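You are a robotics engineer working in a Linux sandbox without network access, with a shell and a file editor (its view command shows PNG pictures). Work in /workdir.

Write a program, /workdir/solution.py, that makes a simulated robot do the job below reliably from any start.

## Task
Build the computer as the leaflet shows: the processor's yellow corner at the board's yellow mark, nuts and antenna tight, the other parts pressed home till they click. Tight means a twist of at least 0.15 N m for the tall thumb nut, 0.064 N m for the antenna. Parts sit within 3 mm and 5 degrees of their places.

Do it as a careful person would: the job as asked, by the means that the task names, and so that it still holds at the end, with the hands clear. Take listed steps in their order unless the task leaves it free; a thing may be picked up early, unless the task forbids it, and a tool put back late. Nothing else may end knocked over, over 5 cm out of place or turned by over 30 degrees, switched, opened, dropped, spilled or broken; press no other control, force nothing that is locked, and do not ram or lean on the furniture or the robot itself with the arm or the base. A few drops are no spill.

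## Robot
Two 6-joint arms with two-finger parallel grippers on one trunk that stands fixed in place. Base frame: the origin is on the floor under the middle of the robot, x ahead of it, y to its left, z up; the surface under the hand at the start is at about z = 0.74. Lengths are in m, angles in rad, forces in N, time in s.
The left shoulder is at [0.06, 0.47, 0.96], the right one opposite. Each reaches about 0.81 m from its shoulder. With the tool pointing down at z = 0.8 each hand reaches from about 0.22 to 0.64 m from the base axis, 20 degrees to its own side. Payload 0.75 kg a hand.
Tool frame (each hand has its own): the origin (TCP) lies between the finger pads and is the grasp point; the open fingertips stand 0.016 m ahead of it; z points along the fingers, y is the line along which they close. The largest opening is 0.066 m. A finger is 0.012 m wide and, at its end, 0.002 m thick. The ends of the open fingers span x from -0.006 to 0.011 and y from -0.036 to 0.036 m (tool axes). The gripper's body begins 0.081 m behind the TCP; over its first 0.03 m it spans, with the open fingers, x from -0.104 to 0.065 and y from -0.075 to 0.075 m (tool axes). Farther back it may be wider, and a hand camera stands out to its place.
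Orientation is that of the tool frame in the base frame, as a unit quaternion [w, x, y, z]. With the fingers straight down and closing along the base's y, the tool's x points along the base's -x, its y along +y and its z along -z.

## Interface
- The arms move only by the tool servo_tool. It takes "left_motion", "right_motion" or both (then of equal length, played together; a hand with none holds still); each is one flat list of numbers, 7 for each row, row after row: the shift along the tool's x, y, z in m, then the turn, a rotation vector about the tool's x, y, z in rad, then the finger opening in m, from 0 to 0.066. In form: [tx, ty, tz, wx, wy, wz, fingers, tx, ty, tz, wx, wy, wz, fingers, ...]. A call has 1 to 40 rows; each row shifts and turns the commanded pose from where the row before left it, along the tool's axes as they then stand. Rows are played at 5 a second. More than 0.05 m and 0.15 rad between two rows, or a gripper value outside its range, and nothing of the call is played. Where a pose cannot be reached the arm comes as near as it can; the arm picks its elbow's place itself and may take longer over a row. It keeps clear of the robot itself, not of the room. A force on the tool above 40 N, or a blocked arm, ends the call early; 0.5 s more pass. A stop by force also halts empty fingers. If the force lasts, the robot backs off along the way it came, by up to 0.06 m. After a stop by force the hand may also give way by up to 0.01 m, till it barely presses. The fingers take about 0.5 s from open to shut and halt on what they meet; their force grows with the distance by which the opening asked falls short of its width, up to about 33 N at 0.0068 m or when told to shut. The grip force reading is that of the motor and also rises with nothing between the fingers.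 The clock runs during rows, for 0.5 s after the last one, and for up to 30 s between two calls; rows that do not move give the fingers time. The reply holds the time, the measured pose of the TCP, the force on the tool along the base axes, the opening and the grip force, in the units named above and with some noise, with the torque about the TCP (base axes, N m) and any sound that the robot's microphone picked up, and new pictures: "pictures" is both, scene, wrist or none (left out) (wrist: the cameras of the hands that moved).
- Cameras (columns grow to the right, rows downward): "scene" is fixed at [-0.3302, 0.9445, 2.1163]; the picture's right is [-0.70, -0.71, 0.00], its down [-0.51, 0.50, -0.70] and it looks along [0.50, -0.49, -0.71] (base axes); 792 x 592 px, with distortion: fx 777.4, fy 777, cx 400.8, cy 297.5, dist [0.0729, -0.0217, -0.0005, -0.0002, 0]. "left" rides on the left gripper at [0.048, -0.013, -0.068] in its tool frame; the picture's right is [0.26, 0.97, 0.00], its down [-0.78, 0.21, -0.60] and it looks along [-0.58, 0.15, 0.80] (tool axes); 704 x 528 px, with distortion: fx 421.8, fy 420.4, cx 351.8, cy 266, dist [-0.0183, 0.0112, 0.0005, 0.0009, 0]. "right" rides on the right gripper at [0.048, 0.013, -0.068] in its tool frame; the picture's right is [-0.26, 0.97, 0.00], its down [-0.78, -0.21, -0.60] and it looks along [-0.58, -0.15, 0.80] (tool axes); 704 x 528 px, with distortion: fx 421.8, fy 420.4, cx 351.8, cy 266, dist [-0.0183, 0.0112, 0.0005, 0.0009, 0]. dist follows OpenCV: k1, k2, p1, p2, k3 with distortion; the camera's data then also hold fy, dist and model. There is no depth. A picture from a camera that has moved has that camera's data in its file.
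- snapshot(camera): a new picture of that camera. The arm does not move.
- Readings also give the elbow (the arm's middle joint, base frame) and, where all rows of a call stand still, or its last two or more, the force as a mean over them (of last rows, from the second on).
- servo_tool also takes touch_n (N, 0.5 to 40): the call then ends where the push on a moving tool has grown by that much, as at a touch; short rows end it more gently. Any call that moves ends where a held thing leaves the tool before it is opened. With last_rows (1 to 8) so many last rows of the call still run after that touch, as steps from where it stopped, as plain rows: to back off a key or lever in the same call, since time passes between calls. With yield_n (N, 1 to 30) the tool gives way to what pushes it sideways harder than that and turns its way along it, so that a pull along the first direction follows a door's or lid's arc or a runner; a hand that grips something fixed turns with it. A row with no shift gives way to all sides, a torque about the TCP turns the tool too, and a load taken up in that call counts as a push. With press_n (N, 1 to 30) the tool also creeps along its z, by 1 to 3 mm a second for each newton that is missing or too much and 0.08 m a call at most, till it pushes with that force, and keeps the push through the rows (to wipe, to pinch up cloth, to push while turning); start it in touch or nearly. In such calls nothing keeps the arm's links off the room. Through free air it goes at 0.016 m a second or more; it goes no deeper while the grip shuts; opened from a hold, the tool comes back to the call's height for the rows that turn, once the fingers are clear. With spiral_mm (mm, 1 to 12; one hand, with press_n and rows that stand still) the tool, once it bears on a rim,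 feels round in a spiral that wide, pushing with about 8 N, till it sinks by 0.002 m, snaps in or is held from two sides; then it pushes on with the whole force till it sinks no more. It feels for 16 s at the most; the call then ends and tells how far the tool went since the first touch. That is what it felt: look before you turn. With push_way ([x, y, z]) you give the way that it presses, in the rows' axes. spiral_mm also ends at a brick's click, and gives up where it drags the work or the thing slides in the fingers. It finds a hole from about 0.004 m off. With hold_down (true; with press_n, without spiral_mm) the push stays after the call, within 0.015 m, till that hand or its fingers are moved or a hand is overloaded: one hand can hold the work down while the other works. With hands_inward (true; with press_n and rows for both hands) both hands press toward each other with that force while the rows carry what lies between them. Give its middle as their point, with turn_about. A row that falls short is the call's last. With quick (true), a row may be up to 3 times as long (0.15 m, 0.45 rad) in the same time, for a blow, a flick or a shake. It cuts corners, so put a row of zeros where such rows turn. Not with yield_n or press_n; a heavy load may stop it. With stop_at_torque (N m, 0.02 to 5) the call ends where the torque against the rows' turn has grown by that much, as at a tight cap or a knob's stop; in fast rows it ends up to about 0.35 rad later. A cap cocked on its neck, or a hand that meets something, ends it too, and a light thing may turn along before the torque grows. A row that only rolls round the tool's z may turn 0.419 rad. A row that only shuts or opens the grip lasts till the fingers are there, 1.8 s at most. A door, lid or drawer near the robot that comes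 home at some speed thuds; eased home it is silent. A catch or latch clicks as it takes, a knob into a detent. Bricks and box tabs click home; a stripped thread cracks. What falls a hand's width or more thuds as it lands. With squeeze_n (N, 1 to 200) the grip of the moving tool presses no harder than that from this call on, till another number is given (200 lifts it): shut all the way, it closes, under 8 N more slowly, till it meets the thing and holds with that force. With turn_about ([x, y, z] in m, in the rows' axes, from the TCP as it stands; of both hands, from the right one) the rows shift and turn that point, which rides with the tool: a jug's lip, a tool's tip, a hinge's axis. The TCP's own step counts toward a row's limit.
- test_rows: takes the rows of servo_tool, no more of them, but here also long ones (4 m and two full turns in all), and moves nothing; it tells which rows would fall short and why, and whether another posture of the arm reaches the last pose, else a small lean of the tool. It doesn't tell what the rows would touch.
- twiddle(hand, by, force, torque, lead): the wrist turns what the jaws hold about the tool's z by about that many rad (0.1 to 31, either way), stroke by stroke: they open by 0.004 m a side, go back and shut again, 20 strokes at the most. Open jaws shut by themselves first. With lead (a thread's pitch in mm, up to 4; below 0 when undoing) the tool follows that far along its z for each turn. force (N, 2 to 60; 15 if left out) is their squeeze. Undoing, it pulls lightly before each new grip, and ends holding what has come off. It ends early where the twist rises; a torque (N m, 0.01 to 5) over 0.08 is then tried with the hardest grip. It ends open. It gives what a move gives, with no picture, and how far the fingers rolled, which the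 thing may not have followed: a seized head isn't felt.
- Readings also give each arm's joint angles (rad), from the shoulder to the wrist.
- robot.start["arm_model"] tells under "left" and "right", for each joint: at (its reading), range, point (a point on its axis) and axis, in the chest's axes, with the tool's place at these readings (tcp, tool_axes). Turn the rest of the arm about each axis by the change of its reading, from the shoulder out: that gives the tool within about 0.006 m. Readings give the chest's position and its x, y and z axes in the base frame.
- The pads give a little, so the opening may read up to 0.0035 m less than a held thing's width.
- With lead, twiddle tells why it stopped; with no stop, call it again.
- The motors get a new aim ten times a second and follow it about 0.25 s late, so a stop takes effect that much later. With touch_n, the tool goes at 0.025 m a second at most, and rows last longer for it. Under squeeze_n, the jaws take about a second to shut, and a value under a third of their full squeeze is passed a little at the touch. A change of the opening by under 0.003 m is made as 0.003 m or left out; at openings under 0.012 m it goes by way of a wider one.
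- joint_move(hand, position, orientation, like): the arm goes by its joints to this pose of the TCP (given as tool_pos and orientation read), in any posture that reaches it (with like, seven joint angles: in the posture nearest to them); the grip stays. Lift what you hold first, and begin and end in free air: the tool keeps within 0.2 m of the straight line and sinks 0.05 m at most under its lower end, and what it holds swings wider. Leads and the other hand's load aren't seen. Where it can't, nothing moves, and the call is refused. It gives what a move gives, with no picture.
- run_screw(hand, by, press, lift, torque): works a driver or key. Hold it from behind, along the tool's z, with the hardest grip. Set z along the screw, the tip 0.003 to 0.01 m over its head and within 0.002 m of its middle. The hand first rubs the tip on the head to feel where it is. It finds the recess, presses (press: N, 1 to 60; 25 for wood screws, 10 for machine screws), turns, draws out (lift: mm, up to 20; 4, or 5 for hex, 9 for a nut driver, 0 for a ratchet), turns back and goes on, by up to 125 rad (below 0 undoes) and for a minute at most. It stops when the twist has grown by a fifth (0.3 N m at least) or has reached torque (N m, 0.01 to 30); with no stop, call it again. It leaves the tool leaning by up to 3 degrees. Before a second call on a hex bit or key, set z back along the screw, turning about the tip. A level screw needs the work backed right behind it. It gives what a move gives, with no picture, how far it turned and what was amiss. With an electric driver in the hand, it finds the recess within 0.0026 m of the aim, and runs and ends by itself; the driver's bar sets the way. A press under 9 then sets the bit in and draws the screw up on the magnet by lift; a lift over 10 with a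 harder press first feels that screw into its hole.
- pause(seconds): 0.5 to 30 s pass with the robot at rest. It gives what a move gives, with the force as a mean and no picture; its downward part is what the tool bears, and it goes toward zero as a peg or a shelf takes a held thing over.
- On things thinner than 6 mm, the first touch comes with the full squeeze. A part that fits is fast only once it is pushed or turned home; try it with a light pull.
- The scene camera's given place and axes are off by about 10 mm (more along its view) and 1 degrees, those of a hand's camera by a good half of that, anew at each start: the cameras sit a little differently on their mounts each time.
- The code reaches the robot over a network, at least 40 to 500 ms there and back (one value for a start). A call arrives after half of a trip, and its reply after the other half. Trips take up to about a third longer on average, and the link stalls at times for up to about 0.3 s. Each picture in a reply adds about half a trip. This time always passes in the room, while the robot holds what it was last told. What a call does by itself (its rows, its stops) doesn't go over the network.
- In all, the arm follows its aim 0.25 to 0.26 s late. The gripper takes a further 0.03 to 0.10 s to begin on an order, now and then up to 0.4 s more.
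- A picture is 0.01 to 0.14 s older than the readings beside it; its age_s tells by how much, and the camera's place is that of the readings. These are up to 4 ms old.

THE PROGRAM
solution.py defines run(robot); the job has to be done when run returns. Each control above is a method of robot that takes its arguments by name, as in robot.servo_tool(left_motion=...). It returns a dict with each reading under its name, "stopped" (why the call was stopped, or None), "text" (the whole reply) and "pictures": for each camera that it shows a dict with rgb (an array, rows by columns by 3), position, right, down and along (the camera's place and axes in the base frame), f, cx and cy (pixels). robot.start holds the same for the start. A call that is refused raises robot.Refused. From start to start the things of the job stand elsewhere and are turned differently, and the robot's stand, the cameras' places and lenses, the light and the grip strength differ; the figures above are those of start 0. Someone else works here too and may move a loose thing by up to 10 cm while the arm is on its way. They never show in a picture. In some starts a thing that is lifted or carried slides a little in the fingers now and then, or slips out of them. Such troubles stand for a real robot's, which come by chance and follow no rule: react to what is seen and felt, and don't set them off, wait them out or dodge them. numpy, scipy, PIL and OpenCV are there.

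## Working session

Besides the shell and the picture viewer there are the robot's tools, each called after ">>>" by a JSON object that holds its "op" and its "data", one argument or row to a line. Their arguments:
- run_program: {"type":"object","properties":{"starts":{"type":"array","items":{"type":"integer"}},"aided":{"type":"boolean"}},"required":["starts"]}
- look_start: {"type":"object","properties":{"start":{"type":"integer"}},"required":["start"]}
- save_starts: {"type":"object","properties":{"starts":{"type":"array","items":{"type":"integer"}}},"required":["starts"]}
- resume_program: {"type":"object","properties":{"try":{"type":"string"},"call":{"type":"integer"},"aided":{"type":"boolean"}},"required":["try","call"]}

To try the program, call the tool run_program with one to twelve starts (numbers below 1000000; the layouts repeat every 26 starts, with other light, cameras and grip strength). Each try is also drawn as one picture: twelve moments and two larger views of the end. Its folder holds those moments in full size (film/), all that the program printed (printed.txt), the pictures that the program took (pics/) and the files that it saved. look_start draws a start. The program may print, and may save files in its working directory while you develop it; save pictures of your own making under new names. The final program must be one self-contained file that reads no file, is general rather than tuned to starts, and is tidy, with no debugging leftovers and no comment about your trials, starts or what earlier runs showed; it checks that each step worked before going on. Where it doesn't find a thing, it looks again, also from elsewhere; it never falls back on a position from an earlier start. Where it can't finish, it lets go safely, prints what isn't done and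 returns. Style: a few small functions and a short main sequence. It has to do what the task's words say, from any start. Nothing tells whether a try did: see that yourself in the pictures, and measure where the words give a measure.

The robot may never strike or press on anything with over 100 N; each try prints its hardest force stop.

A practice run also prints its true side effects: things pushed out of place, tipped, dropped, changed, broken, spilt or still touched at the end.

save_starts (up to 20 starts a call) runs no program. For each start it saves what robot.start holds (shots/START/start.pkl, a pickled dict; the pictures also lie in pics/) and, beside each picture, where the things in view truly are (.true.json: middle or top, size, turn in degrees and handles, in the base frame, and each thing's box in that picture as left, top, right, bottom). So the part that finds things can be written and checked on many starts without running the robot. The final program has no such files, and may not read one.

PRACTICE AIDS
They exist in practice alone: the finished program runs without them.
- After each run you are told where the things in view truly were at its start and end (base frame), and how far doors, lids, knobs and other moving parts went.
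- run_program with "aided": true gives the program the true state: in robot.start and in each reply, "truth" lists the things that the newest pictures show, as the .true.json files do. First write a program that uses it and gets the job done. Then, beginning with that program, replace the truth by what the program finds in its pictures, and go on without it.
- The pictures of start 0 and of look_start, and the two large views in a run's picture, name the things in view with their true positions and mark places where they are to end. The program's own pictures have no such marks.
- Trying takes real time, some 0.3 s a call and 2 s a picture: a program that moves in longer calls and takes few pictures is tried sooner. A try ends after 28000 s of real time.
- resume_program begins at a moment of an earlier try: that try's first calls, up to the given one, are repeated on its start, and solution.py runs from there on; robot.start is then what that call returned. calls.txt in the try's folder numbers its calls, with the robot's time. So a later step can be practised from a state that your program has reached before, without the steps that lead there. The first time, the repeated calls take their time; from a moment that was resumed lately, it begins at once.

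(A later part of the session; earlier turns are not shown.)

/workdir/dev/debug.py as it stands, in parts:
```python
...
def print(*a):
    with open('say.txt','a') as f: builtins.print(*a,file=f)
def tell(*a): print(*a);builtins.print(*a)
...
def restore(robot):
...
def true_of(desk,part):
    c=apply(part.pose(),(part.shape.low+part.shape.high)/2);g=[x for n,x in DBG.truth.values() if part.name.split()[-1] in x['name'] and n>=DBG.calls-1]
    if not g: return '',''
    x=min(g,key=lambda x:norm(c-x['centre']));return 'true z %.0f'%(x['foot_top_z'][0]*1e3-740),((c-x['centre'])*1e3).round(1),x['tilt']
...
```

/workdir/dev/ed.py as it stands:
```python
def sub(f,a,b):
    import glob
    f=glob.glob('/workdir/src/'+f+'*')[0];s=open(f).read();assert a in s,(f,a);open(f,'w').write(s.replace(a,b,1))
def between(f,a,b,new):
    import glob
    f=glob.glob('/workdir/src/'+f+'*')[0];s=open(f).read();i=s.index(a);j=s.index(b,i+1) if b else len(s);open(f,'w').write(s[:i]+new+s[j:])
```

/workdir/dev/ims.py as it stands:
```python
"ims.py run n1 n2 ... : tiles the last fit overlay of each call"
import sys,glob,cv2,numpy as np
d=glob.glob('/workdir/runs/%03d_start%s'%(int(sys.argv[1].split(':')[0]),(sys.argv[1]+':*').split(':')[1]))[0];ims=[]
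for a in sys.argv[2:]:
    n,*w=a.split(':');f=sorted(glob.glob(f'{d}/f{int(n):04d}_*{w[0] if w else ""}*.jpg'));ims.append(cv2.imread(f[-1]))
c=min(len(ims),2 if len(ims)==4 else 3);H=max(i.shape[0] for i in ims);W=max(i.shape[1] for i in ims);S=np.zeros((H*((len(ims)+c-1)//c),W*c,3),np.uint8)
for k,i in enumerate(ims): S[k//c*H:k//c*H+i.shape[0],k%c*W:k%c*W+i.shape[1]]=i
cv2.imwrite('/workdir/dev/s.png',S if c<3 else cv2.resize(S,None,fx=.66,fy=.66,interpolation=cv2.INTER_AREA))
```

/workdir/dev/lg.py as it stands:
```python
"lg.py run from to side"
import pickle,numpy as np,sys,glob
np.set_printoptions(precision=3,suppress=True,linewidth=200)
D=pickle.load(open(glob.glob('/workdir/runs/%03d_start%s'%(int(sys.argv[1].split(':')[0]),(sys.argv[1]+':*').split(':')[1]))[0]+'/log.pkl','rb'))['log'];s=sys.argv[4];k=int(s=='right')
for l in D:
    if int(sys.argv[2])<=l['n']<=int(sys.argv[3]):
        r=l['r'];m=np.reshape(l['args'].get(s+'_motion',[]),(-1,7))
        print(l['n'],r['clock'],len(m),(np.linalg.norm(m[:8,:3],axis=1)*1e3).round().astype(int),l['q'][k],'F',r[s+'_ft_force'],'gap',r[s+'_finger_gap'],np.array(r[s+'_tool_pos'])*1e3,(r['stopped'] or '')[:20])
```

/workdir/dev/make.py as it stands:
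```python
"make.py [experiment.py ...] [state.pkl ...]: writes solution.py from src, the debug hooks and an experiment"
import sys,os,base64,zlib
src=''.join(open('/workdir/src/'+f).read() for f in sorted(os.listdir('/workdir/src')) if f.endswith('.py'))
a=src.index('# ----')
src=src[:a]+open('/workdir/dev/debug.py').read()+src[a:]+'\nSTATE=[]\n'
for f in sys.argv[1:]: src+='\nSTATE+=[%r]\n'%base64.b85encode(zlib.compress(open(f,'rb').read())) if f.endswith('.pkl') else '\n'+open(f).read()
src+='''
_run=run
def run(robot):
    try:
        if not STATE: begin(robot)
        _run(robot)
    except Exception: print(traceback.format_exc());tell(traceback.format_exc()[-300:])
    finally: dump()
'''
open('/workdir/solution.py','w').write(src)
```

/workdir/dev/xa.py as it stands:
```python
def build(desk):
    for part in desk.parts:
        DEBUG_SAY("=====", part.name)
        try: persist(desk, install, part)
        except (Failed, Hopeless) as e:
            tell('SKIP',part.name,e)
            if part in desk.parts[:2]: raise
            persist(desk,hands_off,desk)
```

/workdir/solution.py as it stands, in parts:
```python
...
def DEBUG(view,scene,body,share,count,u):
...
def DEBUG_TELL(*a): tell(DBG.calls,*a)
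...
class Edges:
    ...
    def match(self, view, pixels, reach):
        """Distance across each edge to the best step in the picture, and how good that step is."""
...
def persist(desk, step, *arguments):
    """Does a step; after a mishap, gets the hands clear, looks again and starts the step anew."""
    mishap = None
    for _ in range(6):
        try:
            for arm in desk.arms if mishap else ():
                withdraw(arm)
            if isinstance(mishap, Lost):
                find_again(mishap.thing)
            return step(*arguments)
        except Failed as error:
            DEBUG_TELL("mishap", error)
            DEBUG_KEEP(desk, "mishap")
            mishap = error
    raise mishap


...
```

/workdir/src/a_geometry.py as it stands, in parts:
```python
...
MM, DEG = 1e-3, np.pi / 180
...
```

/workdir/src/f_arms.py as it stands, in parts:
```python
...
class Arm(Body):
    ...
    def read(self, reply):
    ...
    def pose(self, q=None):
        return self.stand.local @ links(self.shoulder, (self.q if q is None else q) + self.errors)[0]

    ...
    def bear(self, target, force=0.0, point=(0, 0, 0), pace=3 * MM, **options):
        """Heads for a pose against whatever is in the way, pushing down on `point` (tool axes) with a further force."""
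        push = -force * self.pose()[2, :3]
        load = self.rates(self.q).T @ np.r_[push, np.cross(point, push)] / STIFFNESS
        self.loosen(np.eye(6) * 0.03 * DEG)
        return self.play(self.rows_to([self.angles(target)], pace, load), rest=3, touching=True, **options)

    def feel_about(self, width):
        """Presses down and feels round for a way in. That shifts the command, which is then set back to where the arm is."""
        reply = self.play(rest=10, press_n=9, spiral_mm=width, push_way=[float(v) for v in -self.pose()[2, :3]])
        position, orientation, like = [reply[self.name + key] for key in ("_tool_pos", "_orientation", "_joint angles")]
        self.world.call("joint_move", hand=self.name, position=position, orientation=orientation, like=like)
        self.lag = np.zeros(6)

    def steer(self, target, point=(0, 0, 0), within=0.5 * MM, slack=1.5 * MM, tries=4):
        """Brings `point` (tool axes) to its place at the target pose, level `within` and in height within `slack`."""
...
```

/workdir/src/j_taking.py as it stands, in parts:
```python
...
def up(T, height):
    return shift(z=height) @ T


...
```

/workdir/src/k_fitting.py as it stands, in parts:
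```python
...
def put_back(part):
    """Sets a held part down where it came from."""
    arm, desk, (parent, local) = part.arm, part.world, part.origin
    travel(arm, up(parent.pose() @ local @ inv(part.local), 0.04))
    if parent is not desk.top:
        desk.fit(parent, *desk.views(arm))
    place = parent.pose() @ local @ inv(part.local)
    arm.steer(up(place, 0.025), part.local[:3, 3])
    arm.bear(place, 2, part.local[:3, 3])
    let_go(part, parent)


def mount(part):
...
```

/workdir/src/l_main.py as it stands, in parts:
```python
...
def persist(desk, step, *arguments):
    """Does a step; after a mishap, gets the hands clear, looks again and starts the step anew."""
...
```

```bash
cd /workdir && cat > dev/x2.py <<'E'
def run(robot):
    desk=restore(robot)
    part=[p for p in desk.parts if not p.done][0]
    put_back(part)
    print('put back', true_of(desk,part))
    try: persist(desk,install,part)
    except (Failed,Hopeless) as e: tell('stop',e)
    persist(desk,hands_off,desk)
E
python3 dev/make.py dev/x2.py runs/046_start57/k900.pkl
```

```text
(no output)
```

>>> {"op": "resume_program", "data": {
  "try": "046_start57",
  "call": 900,
  "aided": true
}}

```text
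start 57: the program ran to its end; ended at 1821 s after 79 calls; force stops 0; side effects: none; picture: runs/050_start57/film.png
truly, at the start (base frame, m): processor middle [0.622, 0.237, 0.759], turned -98.0 degrees; cooler middle [0.645, 0.319, 0.754], turned -98.0 degrees; tall thumb nut middle [0.558, 0.421, 0.76], turned -73.0 degrees; tall thumb nut middle [0.463, 0.436, 0.76], turned -96.0 degrees; cooler fan middle [0.693, 0.409, 0.748], turned -101.0 degrees; red memory stick middle [0.474, 0.307, 0.763], turned -96.0 degrees; white memory stick middle [0.478, 0.345, 0.763], turned -96.0 degrees; white memory stick middle [0.47, 0.269, 0.763], turned -96.0 degrees; red memory stick middle [0.466, 0.231, 0.763], turned -96.0 degrees; graphics card middle [0.663, -0.276, 0.782], turned -66.0 degrees; sound card middle [0.618, -0.297, 0.773], turned -66.0 degrees; teal drive middle [0.488, -0.222, 0.794], turned -92.0 degrees; teal drive middle [0.487, -0.27, 0.794], turned -92.0 degrees; purple heat sink middle [0.486, -0.335, 0.748], turned -79.0 degrees; yellow flash stick middle [0.378, -0.192, 0.77], turned -70.0 degrees; antenna middle [0.398, -0.249, 0.801], turned -70.0 degrees
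truly, at the end (base frame, m): processor middle [0.391, 0.045, 0.766], turned -90.0 degrees; cooler middle [0.391, 0.046, 0.783], turned -89.0 degrees; tall thumb nut middle [0.346, 0.045, 0.793], turned -147.0 degrees; tall thumb nut middle [0.438, 0.046, 0.793], turned -78.0 degrees; cooler fan middle [0.391, 0.046, 0.805], turned -89.0 degrees; red memory stick middle [0.389, 0.126, 0.778], turned -89.0 degrees; white memory stick middle [0.389, 0.103, 0.778], turned -89.0 degrees; white memory stick middle [0.39, -0.012, 0.778], turned 91.0 degrees; red memory stick middle [0.391, -0.036, 0.778], turned 91.0 degrees; graphics card middle [0.289, 0.064, 0.798], turned -89.0 degrees; sound card middle [0.589, -0.299, 0.783], turned -68.0 degrees; teal drive middle [0.413, -0.09, 0.801], turned -89.0 degrees; teal drive middle [0.414, -0.121, 0.801], turned -89.0 degrees; purple heat sink middle [0.271, -0.052, 0.768], turned -89.0 degrees; yellow flash stick middle [0.314, -0.111, 0.778], turned -87.0 degrees; antenna middle [0.254, -0.111, 0.808], turned -133.0 degrees
911 mishap I have lost the card rack
923 mishap I have lost the card rack
935 mishap I have lost the card rack
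947 mishap I have lost the card rack
959 mishap I have lost the card rack
971 mishap I have lost the card rack
stop I have lost the card rack
calls 979 pictures 17 clock 1821.2 cpu 8
```

```bash
cd /workdir; grep -v " 0.0 0 u" runs/050_start57/say.txt | cut -c1-170 | head -50; python3 dev/lg.py 050:57 900 912 right | cut -c1-200;  python3 dev/ims.py 050:57 902 909 911
```

```text
   . right travel [ 0.602 -0.289  0.836] spare 0.0043 1
   . fit 902 right card rack 0.57 103 u 0.6 [-0.1  0.2 -0.  -0.   0.   0.1]
   . fit 902 right card rack 1.0 103 u 0.9 [ 0.1  0.6  0.3 -0.  -0.   1.5]
put back ('true z 17', array([9.9, 4.7, 0.7]), 10)
   . plan [ 0.   0.5 50.8  7.9 -7.9 89.8] 0.0 [ 0.28  0.95  0.91  0.1   1.28 -1.72] [ 1.26  0.87  1.06 -0.02  1.05 -0.33]
   . right travel [ 0.608 -0.29   0.863] spare 0.0035 1
   . fit 911 right card rack 0.35 363 u 2.8 [ 1.4 -1.   1.  -0.  -0.2 -0.3]
   . fit 911 right card rack 0.28 371 u 1.2 [-11.3  -0.    0.1  -0.   -0.   -1.4]
   . fit 911 right sound card 0.0 152 u 0.1 [-0.  -0.  -0.  -0.  -0.   0.1]
   . fit 911 right sound card 0.0 148 u 0.1 [ 0.   0.   0.  -0.   0.   0.2]
911 mishap I have lost the card rack
== kept 911 mishap  t 1705.2
   . right travel [ 0.535 -0.312  1.013] spare 0.007 1
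   . fit 919 right drive rack 0.81 29 u 3.3 [ 4.8 -0.6  1.3  0.  -0.4 -0.2]
   . fit 919 right card rack 0.58 369 u 2.7 [10.8 -2.8 -1.7  0.   0.1  8.1]
   . recognise card rack True table 0.581 0.7491 [ 0.624 -0.276] 15
   . fit 919 right card rack 0.57 323 u 2.3 [-10.7   2.9  -1.3  -0.   -0.1   8.1]
   . recognise card rack True table 0.5651 0.67 [ 0.624 -0.276] -165
   . fit 919 right card rack 0.25 317 u 1.5 [-6.5 -7.   0.  -0.   0.  -6.8]
   . recognise card rack True table 0.2472 0.6469 [ 0.671 -0.291] 120
   . fit 919 right card rack 0.3 337 u 0.9 [-0.5  2.6 -0.  -0.   0.  -6.9]
   . recognise card rack True table 0.3005 0.6074 [ 0.656 -0.229] 120
   . plan [ 0.   0.5 50.8  7.9 -7.9 89.8] 0.0 [ 0.28  0.94  0.91  0.1   1.27 -1.71] [ 1.26  0.87  1.06 -0.02  1.04 -0.33]
   . right travel [ 0.607 -0.289  0.863] spare 0.007 1
   . fit 921 right card rack 0.36 366 u 0.8 [ 0.4  0.2  0.5 -0.  -0.  -0.1]
   . fit 921 right card rack 0.28 374 u 1.2 [-11.7   0.7   0.1  -0.   -0.   -1. ]
   . fit 921 right sound card 0.0 165 u 0.0 [ 0. -0. -0.  0.  0. -0.]
   . fit 921 right sound card 0.31 161 u 4.7 [-11.8  -0.2   0.2   0.8   5.7  -0. ]
   . fit 923 right card rack 0.32 328 u 0.8 [ 0.3  0.   0.1 -0.   0.  -0. ]
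   . fit 923 right card rack 0.28 315 u 0.6 [-5.6  0.1  0.   0.   0.  -0.2]
   . fit 923 right sound card 0.01 194 u 0.2 [ 0.1  0.  -0.   0.   0.2 -0.1]
   . fit 923 right sound card 0.03 176 u 1.3 [-2.  -0.   0.3  0.3 -4.1  1.9]
923 mishap I have lost the card rack
== kept 923 mishap  t 1725.0
   . right travel [ 0.534 -0.311  1.013] spare 0.007 1
   . fit 931 right drive rack 0.68 12 u 0.1 [-0.1  0.  -0.  -0.   0.   0. ]
   . fit 931 right card rack 0.56 347 u 2.1 [11.1 -2.6 -1.  -0.   0.1  8.1]
   . recognise card rack True table 0.5624 0.7277 [ 0.624 -0.276] 15
   . fit 931 right card rack 0.55 301 u 1.9 [-11.1   2.6  -0.7   0.   -0.1   8.1]
   . recognise card rack True table 0.5461 0.6221 [ 0.624 -0.276] -165
   . fit 931 right card rack 0.21 340 u 1.5 [ 6.9  7.5  0.2  0.  -0.  -6.9]
   . recognise card rack True table 0.2083 0.5974 [ 0.671 -0.291] -60
   . plan [ 0.   0.5 50.8  7.9 -7.9 89.8] 0.0 [ 0.28  0.95  0.9   0.1   1.27 -1.71] [ 1.26  0.87  1.06 -0.02  1.05 -0.33]
   . right travel [ 0.607 -0.288  0.863] spare 0.007 1
   . fit 933 right card rack 0.35 363 u 0.6 [ 0.5  0.2  0.4 -0.  -0.  -0. ]
   . fit 933 right card rack 0.28 370 u 1.4 [-12.9   0.5   0.1  -0.   -0.1  -0.9]
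   . fit 933 right sound card 0.0 164 u 0.0 [ 0.  0.  0.  0.  0. -0.]
   . fit 933 right sound card 0.0 162 u 0.6 [-1.1  0.1  0.1 -0.  -1.1  1.6]
   . fit 935 right card rack 0.31 330 u 0.5 [ 0.1  0.1  0.1 -0.   0.  -0. ]
   . fit 935 right card rack 0.15 295 u 0.9 [-7.7  0.2 -0.   0.   0.   2.4]
901 1689.9 2 [5 0] [ 0.283  0.915  0.893  0.106  1.35  -1.684] F [25.2, 7.1, -3.1] gap 0.007 [ 594.3 -293.2  826.7] 
902 1690.7 1 [0] [ 0.283  0.915  0.893  0.106  1.35  -1.681] F [22.5, 6.4, -3.2] gap 0.007 [ 594.3 -293.2  826.8] 
903 1692.1 3 [27  0  0] [ 0.286  0.915  0.904  0.099  1.321 -1.684] F [6.0, 0.9, 3.8] gap 0.007 [ 597.1 -292.1  823.3] 
904 1693.3 3 [6 0 0] [ 0.285  0.93   0.904  0.11   1.321 -1.705] F [-22.3, -6.4, 0.2] gap 0.007 [ 594.5 -291.4  814.8] 
905 1694.6 3 [2 0 0] [ 0.285  0.934  0.896  0.103  1.325 -1.702] F [-8.9, -2.5, 1.5] gap 0.007 [ 595.5 -292.4  814.7] 
906 1697.8 13 [3 3 3 3 3 3 3 3] [ 0.284  0.946  0.91   0.105  1.277 -1.712] F [1.2, -0.1, 15.7] gap 0.007 [ 599.5 -291.6  803.9] 
907 1700.2 9 [3 3 3 3 3 3 0 0] [ 0.285  0.948  0.908  0.105  1.274 -1.716] F [18.8, 5.0, 8.5] gap 0.007 [ 600.3 -291.   803.6] 
908 1701.7 3 [0 0 0] [ 0.285  0.948  0.909  0.105  1.274 -1.716] F [-1.1, 0.1, 2.6] gap 0.0191 [ 600.1 -290.7  803.4] 
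909 1703.3 5 [15 15 11 11 11] [ 0.286  0.901  0.873  0.103  1.362 -1.709] F [-2.9, -1.7, -7.2] gap 0.019 [ 598.3 -290.8  840.3] 
910 1704.3 2 [18  0] [ 0.285  0.888  0.831  0.096  1.407 -1.686] F [-3.0, -0.7, -6.4] gap 0.066 [ 601.7 -291.2  859.8] 
911 1705.2 1 [0] [ 0.285  0.888  0.829  0.096  1.408 -1.686] F [-2.9, 0.1, -7.0] gap 0.066 [ 602.1 -291.3  860.5] 
912 1706.8 0 [] [ 0.285  0.887  0.827  0.096  1.408 -1.686] F [-1.4, 0.1, -6.0] gap 0.066 [ 602.7 -291.5  861.6] Traceback (most recent call last):
  File "/workdir/dev/ims.py", line 5, in <module>
    n,*w=a.split(':');f=sorted(glob.glob(f'{d}/f{int(n):04d}_*{w[0] if w else ""}*.jpg'));ims.append(cv2.imread(f[-1]))
                                                                                                                ~^^^^
IndexError: list index out of range
```

View /workdir/runs/050_start57/film.png

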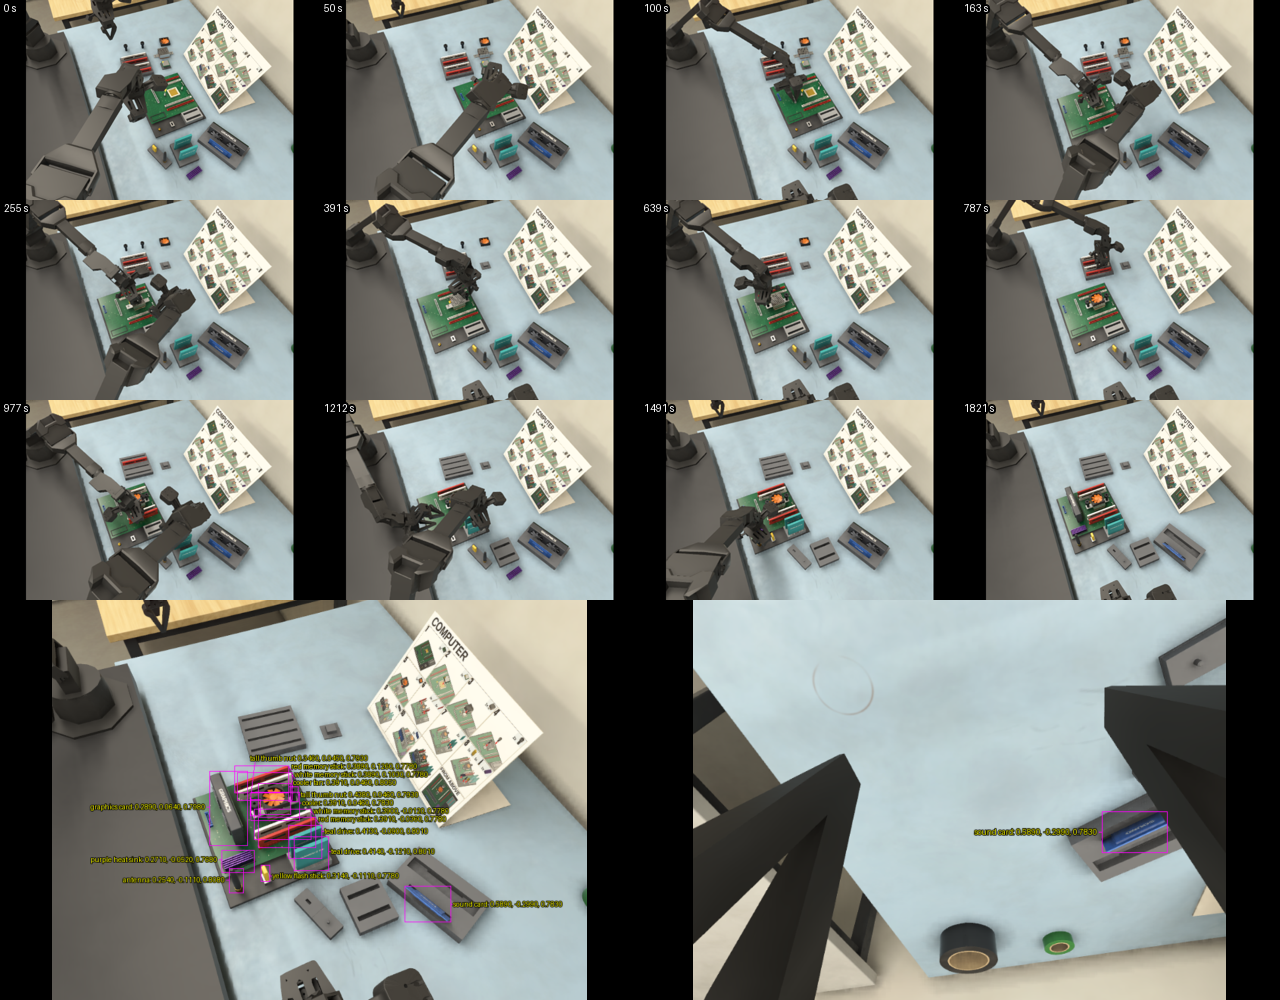

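```bash
cd /workdir && python3 - <<'E'
exec(open('/workdir/dev/ed.py').read())
sub('k','''    arm.steer(up(place, 0.025), part.local[:3, 3])
    arm.bear(place, 2, part.local[:3, 3])
''','''    arm.steer(up(place, 0.025), part.local[:3, 3])
    arm.bear(place, 2, part.local[:3, 3])
    if (arm.pose() - place)[2, 3] > 4 * MM:
        arm.feel_about(3)
''')
E
python3 dev/make.py dev/x2.py runs/046_start57/k900.pkl
```

```text
(no output)
```

>>> {"op": "resume_program", "data": {
  "try": "046_start57",
  "call": 900,
  "aided": true
}}

```text
start 57: the program ran to its end; ended at 1797 s after 62 calls; force stops 0; side effects: none; picture: runs/051_start57/film.png
truly, at the start (base frame, m): processor middle [0.622, 0.237, 0.759], turned -98.0 degrees; cooler middle [0.645, 0.319, 0.754], turned -98.0 degrees; tall thumb nut middle [0.558, 0.421, 0.76], turned -73.0 degrees; tall thumb nut middle [0.463, 0.436, 0.76], turned -96.0 degrees; cooler fan middle [0.693, 0.409, 0.748], turned -101.0 degrees; red memory stick middle [0.474, 0.307, 0.763], turned -96.0 degrees; white memory stick middle [0.478, 0.345, 0.763], turned -96.0 degrees; white memory stick middle [0.47, 0.269, 0.763], turned -96.0 degrees; red memory stick middle [0.466, 0.231, 0.763], turned -96.0 degrees; graphics card middle [0.663, -0.276, 0.782], turned -66.0 degrees; sound card middle [0.618, -0.297, 0.773], turned -66.0 degrees; teal drive middle [0.488, -0.222, 0.794], turned -92.0 degrees; teal drive middle [0.487, -0.27, 0.794], turned -92.0 degrees; purple heat sink middle [0.486, -0.335, 0.748], turned -79.0 degrees; yellow flash stick middle [0.378, -0.192, 0.77], turned -70.0 degrees; antenna middle [0.398, -0.249, 0.801], turned -70.0 degrees
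truly, at the end (base frame, m): cooler middle [0.391, 0.046, 0.783], turned -89.0 degrees; tall thumb nut middle [0.346, 0.045, 0.793], turned -147.0 degrees; tall thumb nut middle [0.438, 0.046, 0.793], turned -78.0 degrees; cooler fan middle [0.391, 0.046, 0.805], turned -89.0 degrees; red memory stick middle [0.389, 0.127, 0.778], turned -89.0 degrees; white memory stick middle [0.389, 0.104, 0.778], turned -89.0 degrees; white memory stick middle [0.39, -0.012, 0.778], turned 91.0 degrees; red memory stick middle [0.391, -0.035, 0.778], turned 91.0 degrees; graphics card middle [0.289, 0.064, 0.798], turned -89.0 degrees; sound card middle [0.241, 0.079, 0.788], turned -89.0 degrees; teal drive middle [0.413, -0.09, 0.801], turned -89.0 degrees; teal drive middle [0.414, -0.121, 0.801], turned -89.0 degrees; purple heat sink middle [0.271, -0.052, 0.768], turned -89.0 degrees; yellow flash stick middle [0.314, -0.111, 0.778], turned -88.0 degrees; antenna middle [0.254, -0.111, 0.808], turned -133.0 degrees; memory holder middle [0.469, 0.291, 0.75], turned -96.0 degrees
calls 962 pictures 13 clock 1797.1 cpu 5
```

```bash
cd /workdir; grep -v " 0.0 0 u" runs/051_start57/say.txt | grep -v "board\|haul" | cut -c1-190 | head -70
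```

```text
   . right travel [ 0.602 -0.289  0.836] spare 0.0043 1
   . fit 902 right card rack 0.59 103 u 0.6 [-0.1  0.2 -0.  -0.   0.   0.1]
   . fit 902 right card rack 1.0 103 u 0.9 [ 0.1  0.5  0.3 -0.  -0.   1.5]
put back ('true z 5', array([6.7, 3.9, 1.3]), 0)
   . plan [ 0.   0.5 50.8  7.9 -7.9 89.8] 0.0 [ 0.28  0.96  0.92  0.11  1.27 -1.72] [ 1.26  0.87  1.06 -0.02  1.05 -0.33]
   . right travel [ 0.603 -0.291  0.85 ] spare 0.0031 1
   . fit 912 right card rack 0.77 324 u 1.4 [ 0.2  0.1 -0.1 -0.  -0.  -0.4]
   . fit 912 right sound card 0.75 120 u 0.9 [ 0.6  0.   0.1 -0.1 -0.3  0.6]
   . fit 914 right card rack 0.72 312 u 0.9 [ 0.1 -0.3  0.1 -0.  -0.  -0. ]
   . fit 914 right sound card 0.58 184 u 1.5 [-0.6 -0.2  0.3  0.4  0.1 -0.6]
   . at grip [ 0.5 -0.   1.1  0.2  0.  -0.2]
shut # 923 p [ 603.8 -291.   796.2] lag [ 0.  6. -5. -0.  7.  0.] F [11.   2.7  4.5] gap 7.2
== kept 927 picked sound card t 1725.8
   . right travel [0.247 0.084 0.84 ] spare 0.0044 4
   . watch 20
   . left travel [0.355 0.208 0.952] spare 0.007 1
   . left travel [0.355 0.208 0.952] spare 0.007 1
   . fit 931 left sound card 0.49 103 u 1.2 [-0.1  1.3 -0.9  1.   0.3 -0.5]
   . fit 931 right sound card 0.68 236 u 2.3 [-0.5 -0.8  0.1 -1.7  0.7  0.5]
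   . fit 931 left sound card 0.47 104 u 1.1 [-1.3  0.6 -3.2  0.1  1.5 -0.8]
   . fit 931 right sound card 0.66 234 u 3.5 [ 0.7 -0.9  1.  -2.2 -0.4  0.9]
  > 931 [ 2.3 -1.3 29.8 -0.5 -0.8  0.1] [ 2.  -1.8 29.7 -1.2  0.   0.3] 0.68 F [-1.5 -4.9  2.9] true z 48 [ 6.4  5.1 -0.4] 1
   . fit 933 left sound card 0.26 97 u 0.2 [-0.1  0.1 -0.   0.1  0.   0. ]
   . fit 933 right sound card 0.59 237 u 0.2 [-0.  -0.  -0.  -0.1 -0.  -0. ]
   . fit 933 left sound card 0.36 93 u 0.8 [-0.3  0.9 -2.1  0.1  0.4 -0.8]
   . fit 933 right sound card 0.62 233 u 2.3 [ 0.3 -1.4  0.  -1.3 -0.1  1. ]
  > 933 [ 1.6 -1.4 10.7 -0.2 -0.2  0. ] [ 1.7 -1.7 10.4 -0.3 -0.2 -0. ] 0.59 F [1.3 3.9 3.3] true z 30 [ 5.8  4.8 -0.7] 1
   . fit 938 left sound card 0.29 97 u 0.3 [ 0.   0.  -0.1  0.   0.  -0. ]
   . fit 938 right sound card 0.57 238 u 1.3 [ 0.2 -0.4 -0.  -0.4 -0.4  0.2]
   . fit 938 left sound card 0.35 97 u 0.8 [-0.5  0.1 -2.4 -0.7  0.6 -0.7]
   . fit 938 right sound card 0.49 234 u 2.5 [ 0.5 -0.8  0.2 -0.8 -0.4  0.8]
  > 938 [-0.3 -0.8  8.3 -0.4 -0.   0.1] [-0.3 -0.6  9.4 -0.7 -0.4  0.3] 0.57 F [ -4.9 -16.8   0.1] true z 29 [ 6.   4.  -0.7] 1
   . fit 944 left sound card 0.33 84 u 0.5 [ 0.1  0.  -0.2  0.   0.  -0. ]
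   . fit 944 right sound card 0.58 238 u 1.0 [-0.  -0.4  0.  -0.7  0.   0.1]
   . fit 944 left sound card 0.38 86 u 0.9 [-0.2  0.4 -3.3 -0.3  0.3 -0.9]
   . fit 944 right sound card 0.49 233 u 2.0 [ 0.1 -1.1  0.9 -1.5  0.3  0.9]
  > 944 [-0.2 -0.2  5.5 -0.1  0.1  0.2] [-0.  -0.9  5.5 -0.8  0.1  0.2] 0.58 F [ 1.9  5.5 11.8] true z 24 [ 6.2  5.  -0.6] 1
press 5 # 945 p [247.5  83.4 813.1] lag [ -2.  19.  19.   4. -22.  -1.] F [ 1.9  6.1 16. ] gap 7.0
press 11 # 946 p [247.6  83.2 813. ] lag [-1. 39. 12. -3. -7.  1.] F [-0.2  3.7 19.4] gap 7.2
press 17 # 947 p [247.5  83.1 812.9] lag [-1. 55. 16. -7. -5.  3.] F [-2.4 -2.9 21.5] gap 7.2
  ! 948 servo_tool {} None ['heard: snap']
press 22 # 948 p [247.3  83.  810.1] lag [-4. 64. 19. -7.  1.  4.] F [ -5.1 -10.2  20.6] gap 7.0
   . fit 952 left sound card 0.72 78 u 1.5 [-0.2  0.6 -0.4 -0.8  0.6 -1.1]
   . fit 952 right sound card 0.77 187 u 2.7 [ 0.5 -0.7 -0.5 -0.4 -0.8  0.9]
  > 952 [-0.1 -0.9  0.6 -0.4  0.1  0.4] [ 0.3 -1.  -0.3 -1.6 -0.1  0.1] 0.77 F [-1.3 -1.6 -6. ] true z 19 [ 6.4  5.3 -1.4] 1
== kept 952 placed sound card t 1776.4
   . left travel [0.3  0.46 1.02] spare 0.007 1
   . right travel [ 0.3  -0.46  1.02] spare 0.007 1
calls 962 pictures 13 clock 1797.1 cpu 5
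```

```bash
cd /workdir && cat > dev/final.py <<'E'
"final.py [out]: writes the program without the debug hooks"
import os,re,sys
src=''.join(open('/workdir/src/'+f).read() for f in sorted(os.listdir('/workdir/src')) if f.endswith('.py'))
src=src.replace('DEBUG_TELL("mishap", error)','print("Trying again:", error)')
out=[l for l in src.split('\n') if not re.match(r'\s*(DEBUG\w*\(|st\(|before = offset\(part\)$)',l)]
src=re.sub(r'\btell\(','print(','\n'.join(out))
assert 'DEBUG' not in src
compile(src,'solution.py','exec')
open(sys.argv[1] if sys.argv[1:] else '/workdir/solution.py','w').write(src)
E
python3 dev/final.py /tmp/final.py && wc /tmp/final.py && awk 'length>140' /tmp/final.py | wc -l && cat dev/lint.py | head -20; python3 dev/make.py dev/xa.py
```

```text
 1696 10280 79166 /tmp/final.py
7
import symtable,builtins
src=open('/workdir/solution.py').read()
def walk(s):
    for x in s.get_symbols():
        if x.is_global() and x.is_referenced() and x.get_name() not in G and not hasattr(builtins,x.get_name()): print('undefined',s.get_name(),x.get_name())
    for c in s.get_children(): walk(c)
S=symtable.symtable(src,'s','exec');G={x.get_name() for x in S.get_symbols() if x.is_assigned() or x.is_imported() or x.is_namespace()};walk(S)
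```

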